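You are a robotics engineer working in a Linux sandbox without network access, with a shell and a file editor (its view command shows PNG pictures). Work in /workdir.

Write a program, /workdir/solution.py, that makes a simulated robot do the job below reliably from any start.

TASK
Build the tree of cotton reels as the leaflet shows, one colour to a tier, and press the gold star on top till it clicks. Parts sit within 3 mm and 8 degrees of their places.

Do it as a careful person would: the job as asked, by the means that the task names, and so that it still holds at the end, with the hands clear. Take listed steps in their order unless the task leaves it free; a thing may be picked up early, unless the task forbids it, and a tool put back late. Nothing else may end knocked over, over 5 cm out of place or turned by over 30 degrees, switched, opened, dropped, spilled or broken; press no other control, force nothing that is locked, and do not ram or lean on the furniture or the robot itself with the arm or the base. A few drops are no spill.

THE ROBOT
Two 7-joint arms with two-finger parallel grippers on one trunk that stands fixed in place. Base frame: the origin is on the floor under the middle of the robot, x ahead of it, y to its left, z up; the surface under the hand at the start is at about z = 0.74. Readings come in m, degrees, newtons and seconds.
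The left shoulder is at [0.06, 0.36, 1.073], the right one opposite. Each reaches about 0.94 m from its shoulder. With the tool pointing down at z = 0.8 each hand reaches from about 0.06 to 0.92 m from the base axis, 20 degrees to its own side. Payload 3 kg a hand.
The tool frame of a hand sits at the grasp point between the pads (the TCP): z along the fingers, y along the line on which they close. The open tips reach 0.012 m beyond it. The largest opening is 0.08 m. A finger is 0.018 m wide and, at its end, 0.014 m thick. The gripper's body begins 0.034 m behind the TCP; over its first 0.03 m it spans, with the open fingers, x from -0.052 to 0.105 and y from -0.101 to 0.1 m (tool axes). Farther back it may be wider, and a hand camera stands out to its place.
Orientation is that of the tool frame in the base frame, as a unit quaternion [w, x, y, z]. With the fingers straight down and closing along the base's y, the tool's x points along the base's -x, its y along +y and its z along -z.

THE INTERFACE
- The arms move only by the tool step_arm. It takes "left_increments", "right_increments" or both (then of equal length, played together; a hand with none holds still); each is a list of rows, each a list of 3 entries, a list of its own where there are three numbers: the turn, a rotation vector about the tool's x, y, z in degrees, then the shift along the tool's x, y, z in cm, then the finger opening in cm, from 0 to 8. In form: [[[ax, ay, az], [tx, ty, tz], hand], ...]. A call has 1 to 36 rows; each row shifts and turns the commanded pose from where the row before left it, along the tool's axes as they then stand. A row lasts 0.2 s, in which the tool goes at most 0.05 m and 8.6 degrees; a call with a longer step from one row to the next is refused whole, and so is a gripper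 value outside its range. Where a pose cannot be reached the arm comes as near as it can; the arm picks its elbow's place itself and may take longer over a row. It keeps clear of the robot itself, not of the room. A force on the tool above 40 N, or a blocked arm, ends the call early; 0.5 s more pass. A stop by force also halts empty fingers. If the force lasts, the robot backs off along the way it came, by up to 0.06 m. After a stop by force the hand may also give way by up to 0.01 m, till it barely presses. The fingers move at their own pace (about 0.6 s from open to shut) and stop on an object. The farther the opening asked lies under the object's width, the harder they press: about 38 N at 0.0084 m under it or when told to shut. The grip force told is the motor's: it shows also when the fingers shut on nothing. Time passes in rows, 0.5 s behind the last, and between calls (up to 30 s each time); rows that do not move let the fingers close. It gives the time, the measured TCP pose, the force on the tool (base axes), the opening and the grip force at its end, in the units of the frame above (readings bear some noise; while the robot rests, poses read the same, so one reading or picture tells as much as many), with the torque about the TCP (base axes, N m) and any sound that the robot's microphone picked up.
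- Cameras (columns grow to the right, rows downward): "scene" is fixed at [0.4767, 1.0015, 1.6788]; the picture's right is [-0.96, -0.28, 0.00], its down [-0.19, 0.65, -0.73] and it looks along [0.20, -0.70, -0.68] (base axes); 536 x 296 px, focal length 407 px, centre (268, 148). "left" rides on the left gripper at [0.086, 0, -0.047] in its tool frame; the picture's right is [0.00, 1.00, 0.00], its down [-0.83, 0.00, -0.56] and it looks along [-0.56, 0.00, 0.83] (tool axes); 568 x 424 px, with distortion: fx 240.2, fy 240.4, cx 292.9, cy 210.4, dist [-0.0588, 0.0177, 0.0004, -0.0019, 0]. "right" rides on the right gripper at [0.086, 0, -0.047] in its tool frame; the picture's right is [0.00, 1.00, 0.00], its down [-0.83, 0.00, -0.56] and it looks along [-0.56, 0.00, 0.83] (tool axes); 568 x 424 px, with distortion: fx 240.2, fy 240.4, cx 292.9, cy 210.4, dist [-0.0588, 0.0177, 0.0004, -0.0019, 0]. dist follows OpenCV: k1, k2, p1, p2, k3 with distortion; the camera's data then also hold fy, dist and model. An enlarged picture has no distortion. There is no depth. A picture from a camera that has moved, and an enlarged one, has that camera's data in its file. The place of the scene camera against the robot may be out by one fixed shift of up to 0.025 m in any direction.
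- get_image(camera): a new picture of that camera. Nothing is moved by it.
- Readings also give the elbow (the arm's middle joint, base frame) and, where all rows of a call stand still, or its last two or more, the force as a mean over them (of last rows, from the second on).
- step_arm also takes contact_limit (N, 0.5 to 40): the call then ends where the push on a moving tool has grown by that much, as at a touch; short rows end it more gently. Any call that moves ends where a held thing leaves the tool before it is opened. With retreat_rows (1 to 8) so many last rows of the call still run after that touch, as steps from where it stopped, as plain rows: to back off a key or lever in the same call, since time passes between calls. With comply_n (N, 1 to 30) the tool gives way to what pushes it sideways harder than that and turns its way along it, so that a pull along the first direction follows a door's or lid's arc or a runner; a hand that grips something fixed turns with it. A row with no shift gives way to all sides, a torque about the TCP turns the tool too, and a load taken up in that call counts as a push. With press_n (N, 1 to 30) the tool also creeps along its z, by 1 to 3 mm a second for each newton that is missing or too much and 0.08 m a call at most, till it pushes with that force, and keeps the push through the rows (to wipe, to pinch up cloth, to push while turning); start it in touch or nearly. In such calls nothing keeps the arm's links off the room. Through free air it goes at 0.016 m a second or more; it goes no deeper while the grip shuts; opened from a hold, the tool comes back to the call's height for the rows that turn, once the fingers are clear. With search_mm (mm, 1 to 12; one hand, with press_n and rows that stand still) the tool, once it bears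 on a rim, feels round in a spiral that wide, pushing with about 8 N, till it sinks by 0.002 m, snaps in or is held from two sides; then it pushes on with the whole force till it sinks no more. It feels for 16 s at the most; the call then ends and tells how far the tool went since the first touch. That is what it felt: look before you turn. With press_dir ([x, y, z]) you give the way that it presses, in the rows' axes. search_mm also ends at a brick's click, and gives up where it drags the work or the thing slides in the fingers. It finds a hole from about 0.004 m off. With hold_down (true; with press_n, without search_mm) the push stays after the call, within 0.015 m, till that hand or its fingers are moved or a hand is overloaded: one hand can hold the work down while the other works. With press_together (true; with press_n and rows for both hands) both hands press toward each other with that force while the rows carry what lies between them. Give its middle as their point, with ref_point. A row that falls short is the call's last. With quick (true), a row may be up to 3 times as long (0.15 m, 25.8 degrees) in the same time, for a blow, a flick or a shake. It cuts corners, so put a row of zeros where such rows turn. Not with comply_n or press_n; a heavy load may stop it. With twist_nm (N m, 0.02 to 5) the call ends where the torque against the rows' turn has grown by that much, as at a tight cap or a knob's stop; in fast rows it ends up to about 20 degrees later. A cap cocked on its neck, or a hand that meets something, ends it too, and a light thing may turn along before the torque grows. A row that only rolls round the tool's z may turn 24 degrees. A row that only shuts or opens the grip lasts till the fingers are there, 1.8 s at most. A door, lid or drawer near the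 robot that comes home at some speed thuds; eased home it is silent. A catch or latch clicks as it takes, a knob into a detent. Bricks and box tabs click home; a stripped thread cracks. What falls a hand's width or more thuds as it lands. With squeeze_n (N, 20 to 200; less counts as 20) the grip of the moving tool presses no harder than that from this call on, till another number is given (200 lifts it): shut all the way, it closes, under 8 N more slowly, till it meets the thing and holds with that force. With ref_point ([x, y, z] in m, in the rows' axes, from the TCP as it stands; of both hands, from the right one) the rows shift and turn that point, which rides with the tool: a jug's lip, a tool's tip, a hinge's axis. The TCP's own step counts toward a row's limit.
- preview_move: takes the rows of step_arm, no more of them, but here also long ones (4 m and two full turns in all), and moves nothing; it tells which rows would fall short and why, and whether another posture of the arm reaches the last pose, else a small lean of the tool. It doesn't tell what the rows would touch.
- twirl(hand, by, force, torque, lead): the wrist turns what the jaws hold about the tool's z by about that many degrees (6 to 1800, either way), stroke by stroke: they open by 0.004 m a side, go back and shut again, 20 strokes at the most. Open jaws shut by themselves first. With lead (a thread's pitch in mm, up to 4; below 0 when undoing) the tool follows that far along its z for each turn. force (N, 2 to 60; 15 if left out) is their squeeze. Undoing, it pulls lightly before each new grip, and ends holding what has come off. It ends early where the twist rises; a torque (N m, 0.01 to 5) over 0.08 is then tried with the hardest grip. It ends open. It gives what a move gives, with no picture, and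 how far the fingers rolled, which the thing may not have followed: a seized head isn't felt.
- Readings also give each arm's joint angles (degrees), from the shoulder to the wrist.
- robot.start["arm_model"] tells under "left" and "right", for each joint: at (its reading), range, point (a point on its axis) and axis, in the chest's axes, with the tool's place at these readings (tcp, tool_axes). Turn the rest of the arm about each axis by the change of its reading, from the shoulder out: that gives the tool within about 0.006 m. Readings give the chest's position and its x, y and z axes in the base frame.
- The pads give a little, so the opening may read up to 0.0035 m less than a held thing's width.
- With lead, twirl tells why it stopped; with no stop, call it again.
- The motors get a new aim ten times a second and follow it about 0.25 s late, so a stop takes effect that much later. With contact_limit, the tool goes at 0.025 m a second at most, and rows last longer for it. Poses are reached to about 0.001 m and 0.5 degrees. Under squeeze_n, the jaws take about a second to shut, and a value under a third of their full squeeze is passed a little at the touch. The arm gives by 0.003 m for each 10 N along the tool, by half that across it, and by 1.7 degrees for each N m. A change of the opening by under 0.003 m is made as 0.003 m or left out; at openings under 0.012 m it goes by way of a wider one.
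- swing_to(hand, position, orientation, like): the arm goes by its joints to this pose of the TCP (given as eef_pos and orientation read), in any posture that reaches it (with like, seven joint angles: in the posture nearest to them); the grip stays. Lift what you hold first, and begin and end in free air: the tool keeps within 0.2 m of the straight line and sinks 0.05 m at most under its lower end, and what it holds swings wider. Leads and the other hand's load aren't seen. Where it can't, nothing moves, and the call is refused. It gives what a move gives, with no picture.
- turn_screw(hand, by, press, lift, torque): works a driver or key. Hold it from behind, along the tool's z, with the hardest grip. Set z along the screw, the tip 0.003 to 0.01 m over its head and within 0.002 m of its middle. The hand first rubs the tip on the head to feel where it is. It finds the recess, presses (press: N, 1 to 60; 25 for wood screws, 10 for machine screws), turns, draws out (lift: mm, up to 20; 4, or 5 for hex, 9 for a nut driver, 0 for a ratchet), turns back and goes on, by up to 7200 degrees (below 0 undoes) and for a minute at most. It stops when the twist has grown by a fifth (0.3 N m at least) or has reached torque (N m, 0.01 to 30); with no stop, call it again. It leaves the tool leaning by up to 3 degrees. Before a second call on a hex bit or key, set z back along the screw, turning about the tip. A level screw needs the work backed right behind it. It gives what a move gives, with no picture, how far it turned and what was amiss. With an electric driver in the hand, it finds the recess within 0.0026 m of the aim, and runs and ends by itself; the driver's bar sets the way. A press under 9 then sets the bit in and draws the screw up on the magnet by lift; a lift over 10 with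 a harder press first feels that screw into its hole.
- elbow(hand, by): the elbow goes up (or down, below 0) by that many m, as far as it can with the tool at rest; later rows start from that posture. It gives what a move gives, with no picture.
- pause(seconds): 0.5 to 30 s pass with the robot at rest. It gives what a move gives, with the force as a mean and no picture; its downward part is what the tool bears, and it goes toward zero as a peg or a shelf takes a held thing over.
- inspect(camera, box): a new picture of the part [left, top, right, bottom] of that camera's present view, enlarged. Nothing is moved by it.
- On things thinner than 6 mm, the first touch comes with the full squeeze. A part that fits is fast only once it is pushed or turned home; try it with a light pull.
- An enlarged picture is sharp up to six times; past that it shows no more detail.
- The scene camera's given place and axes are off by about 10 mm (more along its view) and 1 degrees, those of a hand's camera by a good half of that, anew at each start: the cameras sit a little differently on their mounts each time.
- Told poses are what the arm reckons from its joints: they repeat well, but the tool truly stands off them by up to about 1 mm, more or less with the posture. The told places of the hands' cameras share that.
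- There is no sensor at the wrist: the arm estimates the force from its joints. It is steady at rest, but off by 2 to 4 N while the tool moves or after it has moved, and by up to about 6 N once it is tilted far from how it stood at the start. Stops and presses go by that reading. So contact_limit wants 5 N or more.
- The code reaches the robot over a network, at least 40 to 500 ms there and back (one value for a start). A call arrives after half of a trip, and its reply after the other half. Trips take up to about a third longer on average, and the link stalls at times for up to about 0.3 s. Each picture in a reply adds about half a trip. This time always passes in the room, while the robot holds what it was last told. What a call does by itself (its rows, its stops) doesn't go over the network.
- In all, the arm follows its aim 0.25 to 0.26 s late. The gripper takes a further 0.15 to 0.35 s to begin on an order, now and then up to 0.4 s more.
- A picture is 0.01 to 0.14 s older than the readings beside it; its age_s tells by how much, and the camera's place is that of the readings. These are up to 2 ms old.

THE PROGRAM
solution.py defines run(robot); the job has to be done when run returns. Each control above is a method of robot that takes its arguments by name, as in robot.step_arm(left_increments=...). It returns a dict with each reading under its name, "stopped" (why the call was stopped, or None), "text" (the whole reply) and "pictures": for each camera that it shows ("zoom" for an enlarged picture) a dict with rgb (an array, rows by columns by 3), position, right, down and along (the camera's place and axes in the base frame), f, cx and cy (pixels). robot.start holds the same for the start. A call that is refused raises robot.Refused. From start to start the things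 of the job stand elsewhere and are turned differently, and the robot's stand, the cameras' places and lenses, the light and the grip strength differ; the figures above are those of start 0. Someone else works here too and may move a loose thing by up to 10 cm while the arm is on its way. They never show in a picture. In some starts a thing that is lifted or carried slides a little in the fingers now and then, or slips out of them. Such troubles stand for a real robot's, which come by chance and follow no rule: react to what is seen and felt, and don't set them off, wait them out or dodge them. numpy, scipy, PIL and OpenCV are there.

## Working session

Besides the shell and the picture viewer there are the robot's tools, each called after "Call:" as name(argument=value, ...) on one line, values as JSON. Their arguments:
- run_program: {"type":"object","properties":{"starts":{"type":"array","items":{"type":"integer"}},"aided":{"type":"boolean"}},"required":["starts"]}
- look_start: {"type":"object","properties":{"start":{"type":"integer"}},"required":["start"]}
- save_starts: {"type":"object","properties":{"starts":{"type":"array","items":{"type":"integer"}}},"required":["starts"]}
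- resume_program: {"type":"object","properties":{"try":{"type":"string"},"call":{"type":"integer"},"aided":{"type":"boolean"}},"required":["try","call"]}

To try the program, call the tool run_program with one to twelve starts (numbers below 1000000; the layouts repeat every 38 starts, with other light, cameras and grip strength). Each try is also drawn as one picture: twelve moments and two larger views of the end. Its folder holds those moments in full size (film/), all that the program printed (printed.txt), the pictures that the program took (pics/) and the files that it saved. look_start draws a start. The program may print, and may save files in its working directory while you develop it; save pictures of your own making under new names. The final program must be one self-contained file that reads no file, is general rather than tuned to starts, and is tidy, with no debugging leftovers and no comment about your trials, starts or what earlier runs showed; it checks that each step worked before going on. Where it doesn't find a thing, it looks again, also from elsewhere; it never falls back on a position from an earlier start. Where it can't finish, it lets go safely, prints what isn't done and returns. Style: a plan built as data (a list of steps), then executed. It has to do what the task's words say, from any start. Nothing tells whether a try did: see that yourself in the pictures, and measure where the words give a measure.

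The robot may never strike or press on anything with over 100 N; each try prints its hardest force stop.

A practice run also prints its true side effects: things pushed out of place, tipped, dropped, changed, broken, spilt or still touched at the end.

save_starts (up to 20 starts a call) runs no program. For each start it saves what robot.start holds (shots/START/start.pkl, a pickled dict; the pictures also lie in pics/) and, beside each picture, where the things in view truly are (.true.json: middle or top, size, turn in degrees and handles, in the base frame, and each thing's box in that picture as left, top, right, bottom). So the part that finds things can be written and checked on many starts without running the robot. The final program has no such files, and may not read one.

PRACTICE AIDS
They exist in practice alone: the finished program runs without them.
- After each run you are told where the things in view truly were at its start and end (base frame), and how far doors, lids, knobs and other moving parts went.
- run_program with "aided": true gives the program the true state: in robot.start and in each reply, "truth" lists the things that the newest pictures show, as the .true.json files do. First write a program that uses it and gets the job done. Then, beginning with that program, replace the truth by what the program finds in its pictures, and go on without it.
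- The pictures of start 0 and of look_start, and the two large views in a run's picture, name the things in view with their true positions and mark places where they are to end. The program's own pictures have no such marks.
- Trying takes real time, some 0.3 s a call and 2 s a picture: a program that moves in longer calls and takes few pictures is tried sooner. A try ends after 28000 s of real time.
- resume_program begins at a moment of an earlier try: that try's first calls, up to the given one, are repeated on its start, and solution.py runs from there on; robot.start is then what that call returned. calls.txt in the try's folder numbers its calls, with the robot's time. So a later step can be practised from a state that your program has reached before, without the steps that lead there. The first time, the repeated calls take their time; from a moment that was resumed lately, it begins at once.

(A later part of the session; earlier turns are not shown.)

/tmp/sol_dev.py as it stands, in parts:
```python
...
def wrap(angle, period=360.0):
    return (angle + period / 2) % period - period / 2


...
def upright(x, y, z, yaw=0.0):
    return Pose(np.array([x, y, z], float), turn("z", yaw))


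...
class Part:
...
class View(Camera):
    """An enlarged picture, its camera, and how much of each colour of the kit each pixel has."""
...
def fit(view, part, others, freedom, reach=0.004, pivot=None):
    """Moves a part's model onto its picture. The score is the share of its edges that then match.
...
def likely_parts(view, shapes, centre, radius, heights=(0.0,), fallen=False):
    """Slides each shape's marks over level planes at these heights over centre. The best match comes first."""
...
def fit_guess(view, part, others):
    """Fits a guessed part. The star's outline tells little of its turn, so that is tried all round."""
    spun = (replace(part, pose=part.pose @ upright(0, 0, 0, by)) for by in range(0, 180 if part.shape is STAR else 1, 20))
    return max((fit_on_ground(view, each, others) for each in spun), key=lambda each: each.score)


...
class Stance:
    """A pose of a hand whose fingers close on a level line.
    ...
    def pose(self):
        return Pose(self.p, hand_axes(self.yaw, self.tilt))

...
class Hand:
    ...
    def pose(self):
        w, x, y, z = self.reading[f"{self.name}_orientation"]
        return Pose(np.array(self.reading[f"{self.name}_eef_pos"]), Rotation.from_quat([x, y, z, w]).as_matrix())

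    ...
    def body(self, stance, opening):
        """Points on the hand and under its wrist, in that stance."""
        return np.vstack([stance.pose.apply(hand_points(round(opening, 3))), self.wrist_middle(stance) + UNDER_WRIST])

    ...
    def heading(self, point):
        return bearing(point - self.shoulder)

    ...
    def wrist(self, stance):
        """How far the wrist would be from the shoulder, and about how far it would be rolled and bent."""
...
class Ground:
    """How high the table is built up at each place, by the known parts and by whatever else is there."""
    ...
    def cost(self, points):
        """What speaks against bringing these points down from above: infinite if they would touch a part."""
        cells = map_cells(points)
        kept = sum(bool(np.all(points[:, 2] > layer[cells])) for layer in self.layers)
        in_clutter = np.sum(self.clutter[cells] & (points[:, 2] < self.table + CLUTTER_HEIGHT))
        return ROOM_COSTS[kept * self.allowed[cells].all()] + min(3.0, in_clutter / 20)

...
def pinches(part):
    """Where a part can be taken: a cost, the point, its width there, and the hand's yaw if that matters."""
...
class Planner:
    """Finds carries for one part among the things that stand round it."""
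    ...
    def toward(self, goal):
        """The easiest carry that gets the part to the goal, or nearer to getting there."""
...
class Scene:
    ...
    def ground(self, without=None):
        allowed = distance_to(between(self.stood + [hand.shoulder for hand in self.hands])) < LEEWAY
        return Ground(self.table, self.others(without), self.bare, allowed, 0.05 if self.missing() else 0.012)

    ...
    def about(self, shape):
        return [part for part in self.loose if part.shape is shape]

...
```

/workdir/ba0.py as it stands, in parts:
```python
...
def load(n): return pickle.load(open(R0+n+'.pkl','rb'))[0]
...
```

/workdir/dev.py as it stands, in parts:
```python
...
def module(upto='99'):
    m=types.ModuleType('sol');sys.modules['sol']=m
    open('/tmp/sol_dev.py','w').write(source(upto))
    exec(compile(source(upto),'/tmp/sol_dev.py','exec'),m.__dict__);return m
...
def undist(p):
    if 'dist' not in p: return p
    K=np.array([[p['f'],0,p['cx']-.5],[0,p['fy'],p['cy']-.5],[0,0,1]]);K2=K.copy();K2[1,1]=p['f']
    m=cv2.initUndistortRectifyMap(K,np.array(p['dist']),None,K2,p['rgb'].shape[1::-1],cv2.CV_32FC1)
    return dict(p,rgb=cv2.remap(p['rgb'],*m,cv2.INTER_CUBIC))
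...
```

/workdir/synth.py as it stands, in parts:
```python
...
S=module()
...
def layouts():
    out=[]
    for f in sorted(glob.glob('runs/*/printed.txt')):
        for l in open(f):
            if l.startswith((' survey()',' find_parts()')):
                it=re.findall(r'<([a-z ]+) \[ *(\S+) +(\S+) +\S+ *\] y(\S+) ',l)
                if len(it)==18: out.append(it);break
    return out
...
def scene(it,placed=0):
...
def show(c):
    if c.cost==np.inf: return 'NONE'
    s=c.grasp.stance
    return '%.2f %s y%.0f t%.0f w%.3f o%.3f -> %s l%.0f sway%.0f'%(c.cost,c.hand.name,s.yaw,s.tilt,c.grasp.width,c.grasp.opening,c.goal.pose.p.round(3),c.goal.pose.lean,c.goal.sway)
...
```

```bash
cd /workdir && cat > t15.py <<'E'
import sys
sys.argv=['x','0']
from synth import *
L=layouts()
b,sc,shape,g=scene(L[11],17)
star=sc.about(shape)[0]
h=sc.hands[1]
gr=sc.ground(without=star)
star.pose=S.upright(0.913,-0.163,0.74,30)
own=S.Ground(0.74,[star])
for extra,point,width,yaw in S.pinches(star):
    for tilt in (0,8,15,22,28,33,38,45):
        st=S.Stance(point,yaw,tilt)
        print(tilt,np.round(h.wrist(st),3),gr.cost(h.body(st,0.075)),own.cost(h.body(st,0.075)))
for x in np.arange(0.82,0.98,0.02):
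    row=[]
    for yaw in range(-50,51,10):
        star.pose=S.upright(x,-0.16,0.74,yaw);sc.stood.append(star.middle)
        c=S.Planner(sc,star).toward(g);sc.stood.pop()
        row.append('  --   ' if c.cost==np.inf else '%4.1f%s%2d'%(c.cost,'/' if c.goal is g else 'r',c.grasp.stance.tilt))
    print('%.2f'%x,*row)
E
python3 t15.py; grep -h "choose_carry(star" runs/015*/printed.txt | cut -c1-250
```

```text
0 [  0.792 -17.003  54.534] 0.0 1.5
8 [  0.767 -18.554  52.333] inf 1.5
15 [  0.747 -20.471  49.219] inf 1.5
22 [  0.731 -23.161  44.973] inf 1.5
28 [  0.719 -27.56   38.044] inf 1.5
33 [  0.711 -35.648  28.941] inf 1.5
38 [  0.705 -47.843  21.479] inf 1.5
45 [  0.699 -78.097  11.887] inf 1.5
0.82  7.6r 0  6.1r 0  4.8r 0  3.5r 0  2.2r 0  2.5/22  2.1r 0  3.3r 0  4.6r 0  5.9r 0  7.2r 0
0.84  9.0r 8  7.0r 8  5.5r15  4.1r 8  2.7r 8  2.4/22  2.5r 8  3.6r 8  5.0r 8  6.4r 8  7.9r 8
0.86 10.7r-28  8.8r22  6.4r15  4.9r15  3.3r15  2.4/22  3.0r15  4.2r15  5.7r15  7.1r15  8.7r15
0.88   --    10.1/-35  7.9/28  5.8r22  4.2/28  2.8/28  3.7r22  5.0r22  6.5r22   --      --   
0.90   --      --     9.3/-42  7.6/-42  5.1/28  3.6/28  4.6/28  5.9/28   --      --      --   
0.92   --      --      --      --     7.1/-42  5.8/-42  7.6/-42   --      --      --      --   
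0.94   --      --      --      --      --      --      --      --      --      --      --   
0.96   --      --      --      --      --      --      --      --      --      --      --   
0.98   --      --      --      --      --      --      --      --      --      --      --   
 choose_carry(star Goal([0.7425 0.1214 0.913 ] y0.3 l0.0)) = Carry(4.01 right <star [ 0.8742 -0.1692  0.7399] y-11.2 l0.0> St([ 0.8742 -0.1692  0.7851] y-11.2 t22.0) w0.057 o0.075 -> Goal([ 0.75 -0.09  0.74] y0.3 l0.0))  [0.8s]
 choose_carry(star Goal([0.7425 0.1214 0.913 ] y0.3 l0.0)) = Carry(2.29 left <star [ 0.7511 -0.0894  0.7399] y0.1 l0.1> St([ 0.751  -0.0894  0.7852] y0.1 t15.0) w0.057 o0.075 -> Goal([0.7425 0.1214 0.913 ] y0.3 l0.0))  [0.5s]
 choose_carry(star Goal([0.7427 0.1193 0.9126] y0.3 l0.0)) = Carry(4.10 right <star [ 0.8959 -0.1619  0.7396] y7.6 l0.0> St([ 0.8959 -0.1619  0.7849] y7.6 t28.0) w0.057 o0.075 -> Goal([0.7427 0.1193 0.9126] y0.3 l0.0))  [0.8s]
 choose_carry(star Goal([0.7449 0.1217 0.9129] y-0.1 l0.0)) = Carry(3.30 right <star [ 0.8699 -0.1741  0.7398] y8.1 l0.0> St([ 0.8699 -0.174   0.7851] y8.1 t22.0) w0.057 o0.075 -> Goal([0.7449 0.1217 0.9129] y-0.1 l0.0))  [0.6s]
 choose_carry(star Goal([0.7439 0.1218 0.9135] y-0.5 l0.0)) = Carry(5.92 right <star [ 0.9103 -0.1528  0.7403] y3.9 l0.0> St([ 0.9103 -0.1528  0.7856] y183.9 t-35.0) w0.057 o0.075 -> Goal([0.7439 0.1218 0.9135] y-0.5 l0.0))  [0.7s]
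 choose_carry(star Goal([0.7446 0.1219 0.9135] y-0.4 l0.0)) = Carry(9.06 right <star [ 0.7947 -0.0452  0.7405] y132.4 l0.0> St([ 0.7947 -0.0451  0.7857] y132.4 t-10.0) w0.057 o0.075 -> Goal([0.62   0.01   0.7405] y-0.4 l0.0))  [0.7s]
 choose_carry(star Goal([0.7446 0.1219 0.9135] y-0.4 l0.0)) = Carry(0.39 left <star [0.62   0.0103 0.7405] y0.0 l0.0> St([0.62   0.0103 0.7858] y0.0 t0.0) w0.057 o0.075 -> Goal([0.7446 0.1219 0.9135] y-0.4 l0.0))  [0.5s]
 choose_carry(star Goal([0.7441 0.1209 0.9137] y-0.3 l0.0)) = Carry(3.83 right <star [ 0.8621 -0.1693  0.7407] y16.9 l0.0> St([ 0.8621 -0.1692  0.7859] y16.9 t15.0) w0.057 o0.075 -> Goal([ 0.74   -0.14    0.7407] y-0.3 l0.0))  [0.8s]
 choose_carry(star Goal([0.7441 0.1209 0.9137] y-0.3 l0.0)) = Carry(2.65 right <star [ 0.741  -0.1407  0.7407] y0.3 l0.0> St([ 0.741  -0.1407  0.786 ] y0.3 t22.0) w0.057 o0.075 -> Goal([0.7441 0.1209 0.9137] y-0.3 l0.0))  [0.6s]
 choose_carry(star Goal([0.7429 0.1224 0.9129] y0.3 l0.0)) = Carry(2.61 right <star [ 0.8151 -0.1756  0.7397] y2.6 l0.1> St([ 0.815  -0.1756  0.785 ] y2.6 t22.0) w0.057 o0.075 -> Goal([0.7429 0.1224 0.9129] y0.3 l0.0))  [0.5s]
 choose_carry(star Goal([0.7446 0.1235 0.9129] y0.0 l0.0)) = Carry(4.68 right <star [ 0.9036 -0.1654  0.7397] y-6.7 l0.0> St([ 0.9036 -0.1654  0.785 ] y-6.7 t28.0) w0.057 o0.075 -> Goal([0.7446 0.1235 0.9129] y0.0 l0.0))  [0.7s]
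```

```bash
cd /workdir && cat > t16.py <<'E'
import json,pickle,numpy as np
from dev import *
S=module()
for s in range(38):
    st=pickle.load(open(f'shots/{s}/start.pkl','rb'))
    tr=[t for t in json.load(open(f'shots/{s}/pics/000_scene.true.json'))['things'] if 'small' in t['name']]
    tr=tr or [t for t in json.load(open(f'shots/{s}/pics/000_right.true.json'))['things'] if 'small' in t['name']]
    p=undist(st['pictures']['right'])
    v=S.View(p);cast=np.median(v.tint,axis=(0,1));v=S.View(p,cast=cast*0.5)
    c=np.array(tr[0]['centre']);c[2]=0.74
    t=S.fit(v,S.Part(S.SMALL_TIER,S.upright(*c,tr[0]['yaw']+90)),[],[0.015,0.015,0.0005,.3,.3,5],reach=0.012)
    off=t.pose.p-c
    best=None
    for g in S.likely_parts(v,[S.STAR],np.array([0.88,-0.17,0.74]),0.12)[:3]:
        f=S.fit_guess(v,g,[])
        if best is None or f.score>best.score: best=f
    if best: 
        q=best.pose.p-off
        print(s,'tier %.2f'%t.score,off.round(3),'star %.2f'%best.score,q.round(3),round(S.wrap(best.pose.yaw,180)),'dist %.3f'%np.hypot(q[0]-0.06,q[1]+0.36),st['chest position'])
    else: print(s,'none')
E
python3 t16.py
```

```text
0 tier 0.81 [ 0.004  0.007 -0.   ] star 0.97 [ 0.899 -0.177  0.74 ] -12 dist 0.859 [-0.0001, 0.0001, 1.0731]
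1 tier 0.76 [ 0.002  0.008 -0.   ] star 0.93 [ 0.873 -0.171  0.74 ] -12 dist 0.835 [-0.0002, 0.0001, 1.0728]
2 tier 0.81 [ 0.003  0.006 -0.   ] star 0.77 [ 0.83  -0.166  0.74 ] 21 dist 0.794 [0.0001, 0.0001, 1.0729]
3 none
4 none
5 tier 0.86 [ 0.01   0.005 -0.   ] star 0.94 [ 0.862 -0.172  0.74 ] 14 dist 0.824 [-0.0001, -0.0001, 1.0732]
6 none
7 tier 0.91 [0.008 0.002 0.   ] star 0.97 [ 0.842 -0.195  0.74 ] 2 dist 0.799 [0.0002, -0.0001, 1.073]
8 none
9 tier 0.48 [-0.001 -0.007 -0.   ] star 0.57 [ 0.899 -0.165  0.74 ] -10 dist 0.861 [-0.0002, 0.0002, 1.073]
10 tier 0.78 [ 0.008  0.007 -0.   ] star 0.96 [ 0.897 -0.166  0.74 ] 9 dist 0.859 [-0.0, 0.0, 1.0731]
11 tier 0.63 [-0.     0.004 -0.   ] star 0.83 [ 0.88  -0.183  0.74 ] -14 dist 0.839 [0.0001, 0.0001, 1.0729]
12 tier 0.81 [0.019 0.013 0.   ] star 0.97 [ 0.869 -0.18   0.74 ] 10 dist 0.829 [0.0, 0.0001, 1.0728]
13 tier 0.42 [-0.003 -0.004 -0.   ] star 0.56 [ 0.919 -0.147  0.74 ] -29 dist 0.885 [0.0, -0.0, 1.073]
14 none
15 none
16 tier 0.85 [ 0.004  0.002 -0.   ] star 0.92 [ 0.845 -0.191  0.74 ] -8 dist 0.803 [-0.0, -0.0, 1.073]
17 tier 0.69 [-0.002 -0.017 -0.   ] star 0.84 [ 0.861 -0.191  0.74 ] -12 dist 0.819 [0.0001, 0.0001, 1.0731]
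18 none
19 tier 0.82 [ 0.006  0.003 -0.   ] star 0.96 [ 0.844 -0.194  0.74 ] -15 dist 0.801 [0.0001, -0.0002, 1.0729]
20 tier 0.69 [ 0.008 -0.001 -0.   ] star 0.69 [ 0.891 -0.166  0.74 ] -25 dist 0.853 [0.0, -0.0, 1.073]
21 tier 0.64 [-0.003 -0.001 -0.   ] star 0.90 [ 0.908 -0.173  0.74 ] 35 dist 0.869 [-0.0001, -0.0001, 1.073]
22 tier 0.66 [-0.002 -0.001 -0.   ] star 0.79 [ 0.885 -0.161  0.74 ] -34 dist 0.849 [0.0002, -0.0, 1.0731]
23 tier 0.60 [-0.006 -0.005 -0.   ] star 0.69 [ 0.902 -0.172  0.74 ] -9 dist 0.862 [0.0, 0.0001, 1.073]
24 tier 0.64 [-0.005 -0.003 -0.   ] star 0.52 [ 0.825 -0.163  0.74 ] -51 dist 0.790 [0.0001, -0.0002, 1.0729]
25 tier 0.77 [ 0.002  0.002 -0.   ] star 0.63 [ 0.816 -0.161  0.74 ] 11 dist 0.782 [0.0001, 0.0001, 1.073]
26 tier 0.67 [ 0.001 -0.002 -0.   ] star 0.60 [ 0.89  -0.166  0.74 ] -12 dist 0.852 [-0.0002, -0.0, 1.0733]
27 tier 0.64 [-0.008  0.006 -0.   ] star 0.82 [ 0.824 -0.162  0.74 ] 15 dist 0.789 [0.0001, 0.0001, 1.073]
28 tier 0.72 [-0.003  0.004 -0.   ] star 0.87 [ 0.84  -0.176  0.74 ] 29 dist 0.802 [-0.0002, -0.0001, 1.0729]
29 tier 0.81 [ 0.011 -0.    -0.   ] star 0.79 [ 0.858 -0.194  0.74 ] 8 dist 0.815 [-0.0001, 0.0, 1.073]
30 none
31 tier 0.68 [ 0.001 -0.011 -0.   ] star 0.83 [ 0.865 -0.191  0.74 ] -6 dist 0.823 [0.0, -0.0, 1.073]
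32 tier 0.76 [ 0.002  0.002 -0.   ] star 0.80 [ 0.929 -0.161  0.74 ] 11 dist 0.892 [0.0001, 0.0001, 1.0729]
33 tier 0.81 [ 0.004  0.008 -0.   ] star 0.93 [ 0.918 -0.171  0.74 ] 15 dist 0.879 [0.0, 0.0, 1.0732]
34 tier 0.74 [ 0.005  0.001 -0.   ] star 0.59 [ 0.876 -0.168  0.74 ] 8 dist 0.838 [-0.0001, -0.0, 1.0729]
35 tier 0.79 [-0.006  0.004 -0.   ] star 0.76 [ 0.837 -0.189  0.74 ] -9 dist 0.796 [-0.0, 0.0, 1.073]
36 tier 0.49 [-0.014 -0.004 -0.   ] star 0.77 [ 0.82  -0.178  0.74 ] -7 dist 0.782 [0.0001, -0.0, 1.0731]
37 none
```

```bash
cd /workdir && cat > t17.py <<'E'
import sys
sys.argv=['x','0']
from synth import *
L=layouts()
b,sc,shape,g=scene(L[11],17)
h=sc.hands[1]
for p in ((0.93,-0.15),(0.913,-0.163)):
  for z in (0.785,0.795):
    for dy in (0,-20,-40,20):
        pt=np.array([*p,z]);yaw=h.heading(pt)+dy
        print(p,z,dy,' '.join('%d:%.3f/%d/%d'%(t,*h.wrist(S.Stance(pt,yaw,t))) for t in (22,28,33,38,45)))
        print('       flipped ',' '.join('%d:%.3f/%d/%d'%(t,*h.wrist(S.Stance(pt,yaw+180,-t))) for t in (22,28,35,42,48,55)))
E
python3 t17.py; python3 - <<'E'
import pickle
st=pickle.load(open('/workdir/shots/0/start.pkl','rb'))
import pprint; pprint.pprint(st['arm_model']['right'])
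E
```

```text
(0.93, -0.15) 0.785 0 22:0.747/0/41 28:0.735/0/35 33:0.727/0/30 38:0.721/0/24 45:0.716/0/10
       flipped  22:0.747/-180/41 28:0.735/-180/35 35:0.724/-180/28 42:0.718/-180/15 48:0.715/-180/6 55:0.717/-359/-1
(0.93, -0.15) 0.785 -20 22:0.751/27/45 28:0.739/30/41 33:0.731/34/37 38:0.725/40/33 45:0.719/55/23
       flipped  22:0.751/-152/45 28:0.739/-149/41 35:0.728/-143/35 42:0.721/-134/29 48:0.717/-112/18 55:0.715/-83/9
(0.93, -0.15) 0.785 -40 22:0.762/51/51 28:0.752/56/48 33:0.745/61/46 38:0.739/67/43 45:0.733/76/38
       flipped  22:0.762/-128/51 28:0.752/-123/48 35:0.742/-116/44 42:0.735/-107/40 48:0.731/-99/36 55:0.727/-89/30
(0.93, -0.15) 0.785 20 22:0.751/-27/45 28:0.739/-30/41 33:0.731/-34/37 38:0.725/-40/33 45:0.719/-55/23
       flipped  22:0.751/-207/45 28:0.739/-210/41 35:0.728/-216/35 42:0.721/-225/29 48:0.717/-247/18 55:0.715/-276/9
(0.93, -0.15) 0.795 0 22:0.746/0/41 28:0.733/0/36 33:0.725/0/31 38:0.718/0/22 45:0.713/0/10
       flipped  22:0.746/-180/41 28:0.733/-180/36 35:0.722/-180/28 42:0.715/-180/14 48:0.712/-180/5 55:0.714/-359/-2
(0.93, -0.15) 0.795 -20 22:0.749/26/46 28:0.737/30/42 33:0.729/34/38 38:0.723/39/33 45:0.716/59/21
       flipped  22:0.749/-153/46 28:0.737/-149/42 35:0.726/-143/36 42:0.719/-130/26 48:0.715/-109/17 55:0.713/-79/8
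(0.93, -0.15) 0.795 -40 22:0.760/51/51 28:0.750/56/49 33:0.743/60/46 38:0.737/66/43 45:0.731/75/38
       flipped  22:0.760/-128/51 28:0.750/-123/49 35:0.741/-116/45 42:0.733/-108/40 48:0.728/-100/36 55:0.725/-90/30
(0.93, -0.15) 0.795 20 22:0.749/-26/46 28:0.737/-30/42 33:0.729/-34/38 38:0.723/-39/33 45:0.716/-59/21
       flipped  22:0.749/-206/46 28:0.737/-210/42 35:0.726/-216/36 42:0.719/-229/26 48:0.715/-250/17 55:0.713/-280/8
(0.913, -0.163) 0.785 0 22:0.728/0/41 28:0.716/0/30 33:0.708/0/21 38:0.702/0/13 45:0.697/0/2
       flipped  22:0.728/-180/41 28:0.716/-180/30 35:0.705/-180/18 42:0.699/-180/7 48:0.697/-359/-1 55:0.699/-360/-9
(0.913, -0.163) 0.785 -20 22:0.732/27/45 28:0.720/31/40 33:0.712/40/30 38:0.706/52/23 45:0.700/80/14
       flipped  22:0.732/-152/45 28:0.720/-148/40 35:0.709/-135/27 42:0.702/-113/17 48:0.699/-85/10 55:0.697/-56/2
(0.913, -0.163) 0.785 -40 22:0.743/51/51 28:0.733/56/48 33:0.726/61/45 38:0.720/67/42 45:0.714/85/32
       flipped  22:0.743/-128/51 28:0.733/-123/48 35:0.723/-116/44 42:0.716/-101/36 48:0.712/-88/29 55:0.708/-73/22
(0.913, -0.163) 0.785 20 22:0.732/-27/45 28:0.720/-31/40 33:0.712/-40/30 38:0.706/-52/23 45:0.700/-80/14
       flipped  22:0.732/-207/45 28:0.720/-211/40 35:0.709/-224/27 42:0.702/-246/17 48:0.699/-274/10 55:0.697/-303/2
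(0.913, -0.163) 0.795 0 22:0.726/0/41 28:0.714/0/30 33:0.706/0/21 38:0.700/0/13 45:0.695/0/2
       flipped  22:0.726/-180/41 28:0.714/-180/30 35:0.703/-180/18 42:0.696/-180/7 48:0.694/-359/-1 55:0.695/-360/-10
(0.913, -0.163) 0.795 -20 22:0.730/26/46 28:0.718/32/39 33:0.710/40/30 38:0.704/52/23 45:0.697/80/14
       flipped  22:0.730/-153/46 28:0.718/-147/39 35:0.707/-135/27 42:0.700/-112/17 48:0.696/-85/10 55:0.694/-56/1
(0.913, -0.163) 0.795 -40 22:0.741/51/51 28:0.731/56/49 33:0.724/61/46 38:0.718/70/40 45:0.712/86/32
       flipped  22:0.741/-128/51 28:0.731/-123/49 35:0.721/-116/45 42:0.714/-100/35 48:0.709/-87/29 55:0.706/-73/22
(0.913, -0.163) 0.795 20 22:0.730/-26/46 28:0.718/-32/39 33:0.710/-40/30 38:0.704/-52/23 45:0.697/-80/14
       flipped  22:0.730/-206/46 28:0.718/-212/39 35:0.707/-224/27 42:0.700/-247/17 48:0.696/-274/10 55:0.694/-303/1
{'at': [19.67, 2.24, 4.64, 123.62, -0.21, 54.13, 24.41],
 'axis': [[0.0, 0.0, 1.0],
          [-0.3366, 0.9416, 0.0],
          [0.0368, 0.0132, 0.9992],
          [-0.4116, 0.9113, 0.0032],
          [0.7379, 0.3353, -0.5857],
          [-0.4136, 0.9105, 0.0002],
          [0.0002, 0.0003, -1.0]],
 'point': [[0.06, -0.36, 0.0],
           [0.06, -0.36, 0.0],
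           [0.0716, -0.3558, 0.3158],
           [0.1468, -0.3219, 0.3125],
           [0.4742, -0.1734, 0.1545],
           [0.4742, -0.1734, 0.1545],
           [0.5544, -0.137, 0.0475]],
 'range': [[-164.0, 164.0],
           [-99.0, 99.0],
           [-164.0, 164.0],
           [6.0, 174.0],
           [-164.0, 164.0],
           [-33.0, 179.0],
           [-209.0, 119.0]],
 'slides': [False, False, False, False, False, False, False],
 'tcp': [0.5544, -0.137, -0.0525],
 'tool_axes': [[-1.0, -0.0002, -0.0002],
               [-0.0002, 1.0, 0.0003],
               [0.0002, 0.0003, -1.0]]}
```

```bash
cd /workdir && cat > t18.py <<'E'
import sys
sys.argv=['x','0']
from synth import *
L=layouts()
for k,ps in ((13,[(0.865,-0.035,20),(0.881,-0.032,8),(0.889,-0.037,18),(0.899,-0.04,1),(0.897,-0.04,9),(0.91,-0.04,9)]),(7,[(0.897,0.337,18),(0.876,0.319,24),(0.868,0.301,-3)])):
  for x,y,a in ps:
    b,sc,shape,g=scene(L[11],k)
    p=sc.about(shape)[0];p.pose=S.upright(x,y,0.74,a);sc.stood.append(p.middle)
    print(shape.name,x,y,show(S.Planner(sc,p).toward(g)))
    h=sc.hands[y<0]
    for z in (0.783,0.788,0.80):
        pt=np.array([x,y,z]);yaw=h.heading(pt)
        print('     ',z,' '.join('%d:%.3f/%d/%d'%(t,*h.wrist(S.Stance(pt,yaw,t))) for t in (22,28,33,38,45)))
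E
python3 t18.py; grep -h "choose_carry(small" runs/015*/printed.txt | cut -c1-250; grep -h "out of reach" runs/*/printed.txt | cut -c1-300 | head -20
```

```text
small tier 0.865 -0.035 9.77 right y195 t-28 w0.020 o0.038 -> [0.747 0.12  0.86 ] l0 sway0
      0.783 22:0.721/0/40 28:0.709/0/27 33:0.701/0/19 38:0.695/0/11 45:0.691/0/0
      0.788 22:0.720/0/41 28:0.708/0/27 33:0.700/0/19 38:0.694/0/11 45:0.690/0/0
      0.8 22:0.718/0/39 28:0.706/0/27 33:0.697/0/19 38:0.691/0/11 45:0.686/0/0
small tier 0.881 -0.032 9.14 right y195 t-42 w0.020 o0.038 -> [0.63 0.25 0.74] l0 sway0
      0.783 22:0.737/0/41 28:0.725/0/35 33:0.717/0/25 38:0.711/0/16 45:0.706/0/5
      0.788 22:0.736/0/41 28:0.724/0/35 33:0.716/0/25 38:0.710/0/16 45:0.705/0/5
      0.8 22:0.734/0/41 28:0.721/0/36 33:0.713/0/24 38:0.707/0/16 45:0.701/0/5
small tier 0.889 -0.037 9.70 right y195 t-48 w0.020 o0.038 -> [0.63 0.25 0.74] l0 sway0
      0.783 22:0.742/0/41 28:0.730/0/35 33:0.722/0/30 38:0.716/0/19 45:0.712/0/8
      0.788 22:0.741/0/41 28:0.729/0/35 33:0.721/0/30 38:0.715/0/19 45:0.710/0/7
      0.8 22:0.739/0/41 28:0.727/0/36 33:0.719/0/28 38:0.712/0/18 45:0.707/0/7
small tier 0.899 -0.04 NONE
      0.783 22:0.750/0/41 28:0.738/0/35 33:0.730/0/30 38:0.724/0/24 45:0.720/0/14
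      0.788 22:0.750/0/41 28:0.737/0/35 33:0.729/0/30 38:0.723/0/25 45:0.718/0/12
      0.8 22:0.748/0/42 28:0.735/0/36 33:0.727/0/31 38:0.720/0/25 45:0.715/0/11
small tier 0.897 -0.04 NONE
      0.783 22:0.749/0/41 28:0.736/0/35 33:0.728/0/30 38:0.722/0/24 45:0.718/0/12
      0.788 22:0.748/0/41 28:0.735/0/35 33:0.727/0/30 38:0.721/0/24 45:0.716/0/11
      0.8 22:0.746/0/42 28:0.733/0/36 33:0.725/0/31 38:0.718/0/22 45:0.713/0/10
small tier 0.91 -0.04 NONE
      0.783 22:0.761/0/41 28:0.748/0/35 33:0.740/0/30 38:0.734/0/24 45:0.729/0/16
      0.788 22:0.760/0/41 28:0.747/0/35 33:0.739/0/30 38:0.733/0/25 45:0.728/0/16
      0.8 22:0.758/0/42 28:0.745/0/36 33:0.737/0/31 38:0.730/0/26 45:0.725/0/17
large tier 0.897 0.337 4.09 left y0 t22 w0.020 o0.038 -> [0.747 0.12  0.807] l0 sway0
      0.783 22:0.691/0/28 28:0.679/0/19 33:0.671/0/11 38:0.666/0/3 45:0.662/-180/-6
      0.788 22:0.690/0/28 28:0.678/0/19 33:0.670/0/11 38:0.664/0/4 45:0.660/-179/-6
      0.8 22:0.688/0/29 28:0.675/0/19 33:0.667/0/12 38:0.661/0/4 45:0.657/-179/-5
large tier 0.876 0.319 4.28 left y0 t15 w0.020 o0.038 -> [0.747 0.12  0.807] l0 sway0
      0.783 22:0.671/0/24 28:0.659/0/15 33:0.652/0/7 38:0.646/0/0 45:0.642/-180/-9
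      0.788 22:0.670/0/24 28:0.658/0/15 33:0.650/0/7 38:0.645/0/0 45:0.641/-180/-9
      0.8 22:0.668/0/25 28:0.656/0/16 33:0.648/0/8 38:0.642/0/0 45:0.637/-180/-9
large tier 0.868 0.301 1.73 left y-15 t8 w0.020 o0.038 -> [0.747 0.12  0.807] l0 sway0
      0.783 22:0.664/0/23 28:0.653/0/14 33:0.645/0/6 38:0.640/-180/-1 45:0.636/-180/-11
      0.788 22:0.663/0/23 28:0.651/0/14 33:0.644/0/6 38:0.638/-180/0 45:0.634/-180/-10
      0.8 22:0.661/0/24 28:0.649/0/14 33:0.641/0/7 38:0.635/-179/0 45:0.631/-180/-10
 choose_carry(small tier Goal([0.7429 0.1213 0.86  ] y0.2 l0.0)) = Carry(10.82 right <small tier [ 0.8646 -0.0358  0.7397] y20.4 l0.0> St([ 0.8646 -0.0358  0.7827] y15.0 t28.0) w0.020 o0.038 -> Goal([0.7429 0.1213 0.86  ] y0.2 l0.0))  [0.9s]
 choose_carry(small tier Goal([0.7427 0.1192 0.8596] y0.3 l0.0)) = Carry(11.23 right <small tier [ 0.8642 -0.0356  0.7394] y20.4 l0.0> St([ 0.8642 -0.0356  0.7874] y30.0 t28.0) w0.020 o0.038 -> Goal([0.7427 0.1192 0.8596] y0.3 l0.0))  [1.3s]
 choose_carry(small tier Goal([0.745  0.122  0.8599] y-0.0 l0.0)) = Carry(11.27 right <small tier [ 0.8658 -0.035   0.7396] y19.8 l0.0> St([ 0.8658 -0.035   0.7876] y30.0 t28.0) w0.020 o0.038 -> Goal([0.745  0.122  0.8599] y-0.0 l0.0))  [1.3s]
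 choose_carry(small tier Goal([0.7449 0.1202 0.8597] y-0.1 l0.0)) = Carry(1.56 left <red reel [0.7906 0.1526 0.8147] y40.4 l0.0> St([0.7906 0.1526 0.8527] y30.0 t0.0) w0.032 o0.050 -> Goal([0.7    0.35   0.7397] y-0.1 l0.0))  [1.3s]
 choose_carry(small tier Goal([0.7449 0.1202 0.8597] y-0.1 l0.0)) = Carry(0.12 left <red reel [0.7899 0.0868 0.8147] y-2.4 l0.0> St([0.7899 0.0868 0.8477] y-15.0 t0.0) w0.032 o0.050 -> Goal([0.61   0.2    0.7397] y-0.1 l0.0))  [1.5s]
 choose_carry(small tier Goal([0.7449 0.1202 0.8597] y-0.1 l0.0)) = Carry(0.66 left <red reel [0.7283 0.1737 0.8147] y-1.4 l0.0> St([0.7283 0.1737 0.8477] y-75.0 t0.0) w0.032 o0.050 -> Goal([ 0.6    -0.03    0.7397] y-0.1 l0.0))  [1.7s]
 choose_carry(small tier Goal([0.7449 0.1202 0.8597] y-0.1 l0.0)) = Carry(0.43 left <red reel [0.727  0.0672 0.8147] y16.1 l0.0> St([0.727  0.0672 0.8477] y-60.0 t0.0) w0.032 o0.050 -> Goal([0.59   0.12   0.7397] y-0.1 l0.0))  [2.3s]
 choose_carry(small tier Goal([0.7449 0.1202 0.8597] y-0.1 l0.0)) = Carry(0.07 left <red reel [0.6889 0.1209 0.8147] y43.5 l0.0> St([0.6889 0.1209 0.8477] y-15.0 t0.0) w0.032 o0.050 -> Goal([0.59   0.27   0.7397] y-0.1 l0.0))  [2.2s]
 choose_carry(small tier Goal([0.7444 0.1215 0.8605] y-0.4 l0.0)) = Carry(10.85 right <small tier [ 0.8656 -0.035   0.7402] y19.7 l0.0> St([ 0.8656 -0.035   0.7832] y15.0 t28.0) w0.020 o0.038 -> Goal([0.7444 0.1215 0.8605] y-0.4 l0.0))  [0.9s]
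 choose_carry(small tier Goal([0.7431 0.1216 0.8597] y-0.7 l0.0)) = Carry(1.06 left <red reel [0.7263 0.1751 0.8147] y16.1 l0.0> St([0.7263 0.1751 0.8477] y-75.0 t0.0) w0.032 o0.050 -> Goal([ 0.6    -0.02    0.7397] y-0.7 l0.0))  [1.7s]
 choose_carry(small tier Goal([0.7431 0.1216 0.8597] y-0.7 l0.0)) = Carry(0.07 left <red reel [0.6871 0.1222 0.8147] y41.5 l0.0> St([0.6871 0.1222 0.8477] y-15.0 t0.0) w0.032 o0.050 -> Goal([0.61   0.26   0.7397] y-0.7 l0.0))  [2.2s]
 choose_carry(small tier Goal([0.7431 0.1216 0.8597] y-0.7 l0.0)) = Carry(0.67 left <red reel [0.7887 0.154  0.8147] y-18.3 l0.0> St([0.7887 0.154  0.8477] y45.0 t0.0) w0.032 o0.050 -> Goal([0.79   0.35   0.7397] y-0.7 l0.0))  [1.7s]
 choose_carry(small tier Goal([0.7429 0.1218 0.8597] y-0.6 l0.0)) = Carry(0.52 left <red reel [0.7242 0.069  0.8147] y12.6 l0.0> St([0.7242 0.069  0.8477] y30.0 t0.0) w0.032 o0.050 -> Goal([0.68   0.34   0.7397] y-0.6 l0.0))  [2.4s]
 choose_carry(small tier Goal([0.7429 0.1218 0.8597] y-0.6 l0.0)) = Carry(0.11 left <red reel [0.7873 0.0877 0.8147] y-1.6 l0.0> St([0.7873 0.0877 0.8477] y-15.0 t0.0) w0.032 o0.050 -> Goal([0.74   0.32   0.7397] y-0.6 l0.0))  [1.9s]
 choose_carry(small tier Goal([0.7446 0.1207 0.8607] y-0.2 l0.0)) = Carry(10.85 right <small tier [ 0.8655 -0.0352  0.7404] y19.8 l0.0> St([ 0.8655 -0.0352  0.7834] y15.0 t28.0) w0.020 o0.038 -> Goal([0.7446 0.1207 0.8607] y-0.2 l0.0))  [1.2s]
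 choose_carry(small tier Goal([0.7461 0.1217 0.8603] y-0.3 l0.0)) = Carry(11.37 right <small tier [ 0.866  -0.035   0.7401] y20.2 l0.0> St([ 0.8659 -0.035   0.7881] y30.0 t28.0) w0.020 o0.038 -> Goal([0.7461 0.1217 0.8603] y-0.3 l0.0))  [1.6s]
 choose_carry(small tier Goal([0.7422 0.1226 0.8593] y0.7 l0.0)) = Carry(1.13 left <red reel [0.7241 0.1756 0.8143] y15.6 l0.0> St([0.7241 0.1756 0.8473] y-75.0 t0.0) w0.032 o0.050 -> Goal([0.61   0.26   0.7393] y0.7 l0.0))  [1.7s]
 choose_carry(small tier Goal([0.7422 0.1226 0.8593] y0.7 l0.0)) = Carry(0.11 left <red reel [0.6862 0.1217 0.8143] y44.5 l0.0> St([0.6862 0.1217 0.8473] y-30.0 t0.0) w0.032 o0.050 -> Goal([ 0.67   -0.11    0.7393] y0.7 l0.0))  [2.0s]
 choose_carry(small tier Goal([0.7422 0.1226 0.8593] y0.7 l0.0)) = Carry(0.66 left <red reel [0.787  0.1562 0.8143] y-27.6 l0.0> St([0.787  0.1562 0.8473] y45.0 t0.0) w0.032 o0.050 -> Goal([0.77   0.37   0.7393] y0.7 l0.0))  [1.5s]
 choose_carry(small tier Goal([0.7422 0.1226 0.8593] y0.7 l0.0)) = Carry(0.51 left <red reel [0.7257 0.0691 0.8143] y75.1 l0.0> St([0.7257 0.0691 0.8473] y30.0 t0.0) w0.032 o0.050 -> Goal([0.7    0.35   0.7393] y0.7 l0.0))  [2.1s]
 choose_carry(small tier Goal([0.7422 0.1226 0.8593] y0.7 l0.0)) = Carry(0.10 left <red reel [0.788  0.0904 0.8143] y-1.2 l0.0> St([0.788  0.0904 0.8473] y-15.0 t0.0) w0.032 o0.050 -> Goal([0.59   0.12   0.7393] y0.7 l0.0))  [1.8s]
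 choose_carry(small tier Goal([0.7429 0.1222 0.8599] y0.3 l0.0)) = Carry(11.23 right <small tier [ 0.881  -0.0388  0.7397] y15.1 l0.0> St([ 0.881  -0.0388  0.7877] y195.0 t-35.0) w0.020 o0.038 -> Goal([0.7429 0.1222 0.8599] y0.3 l0.0))  [0.8s]
 choose_carry(small tier Goal([0.7446 0.1235 0.8599] y0.1 l0.0)) = Carry(12.00 right <small tier [ 0.8825 -0.0353  0.7397] y20.2 l0.0> St([ 0.8825 -0.0353  0.7827] y195.0 t-42.0) w0.020 o0.038 -> Goal([0.7446 0.1235 0.8599] y0.1 l0.0))  [1.2s]
right hand out of reach, approached as far as the arm can: row 1 (row 1: joint 7 at its end (1 is at the shoulder); short by 0.028 m and 7.0 degrees)
right hand out of reach, approached as far as the arm can: row 1 (row 1: joint 7 at its end (1 is at the shoulder); short by 0.037 m and 6.0 degrees)
right hand out of reach, approached as far as the arm can: row 1 (row 1: joint 7 at its end (1 is at the shoulder); short by 0.035 m and 6.0 degrees)
move [0.7659 0.12   0.9283] left [0.7512 0.1213 0.9273] rot [-0.2  -5.19  0.16] F [0.9, 1.1, -0.6] w 0.08 0.0 None 6.5 ['left hand out of reach, approached as far as the arm can: row 4 (row 4: the arm is stretched; short by 0.015 m and 5.0 degrees)']
move [0.7417 0.1108 0.929 ] left [0.7506 0.1202 0.9272] rot [ -2.93   4.55 -59.23] F [0.3, 0.0, -1.0] w 0.08 0.1 None 8.0 ['left hand out of reach, approached as far as the arm can: row 1 (row 1: the arm is stretched; short by 0.001 m and 7.0 degrees)']
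move [ 0.92  -0.033  0.86 ] right [ 0.9131 -0.0337  0.8597] (0.7179, -181.7) [29.8, -170.9] rot [-0.43  1.51  0.03] F [0.8, 0.2, -1.0] w 0.08 0.1 None 106.6 ['right hand out of reach, approached as far as the arm can: row 2 (row 2: the arm is stretched; short by 0.007 m and 2.0 degrees)']
right hand out of reach, approached as far as the arm can: row 2 (row 2: the arm is stretched; short by 0.007 m and 2.0 degrees)
   #491 t731.2 r rows 18  -> [0.6219, 0.2481, 0.9189] F[-1.0, 3.1, -2.5] w0.0199 q[50, 53, 0, 68, -40, 43, -104] ['right hand out of reach, approached as far as the arm can: row 17 (row 17: the arm would meet the other arm; short by 0.023 m and 0.0 degrees)']
Trying again: the right hand's move ended early: out of reach
   #493 t733.4 r rows 6  -> [0.6228, 0.2479, 0.9137] F[-1.0, 0.5, -3.9] w0.0199 q[51, 53, 0, 67, -40, 43, -104] ['right hand out of reach, approached as far as the arm can: row 3 (row 3: the arm would meet the other arm; short by 0.024 m and 0.0 degrees)']
```

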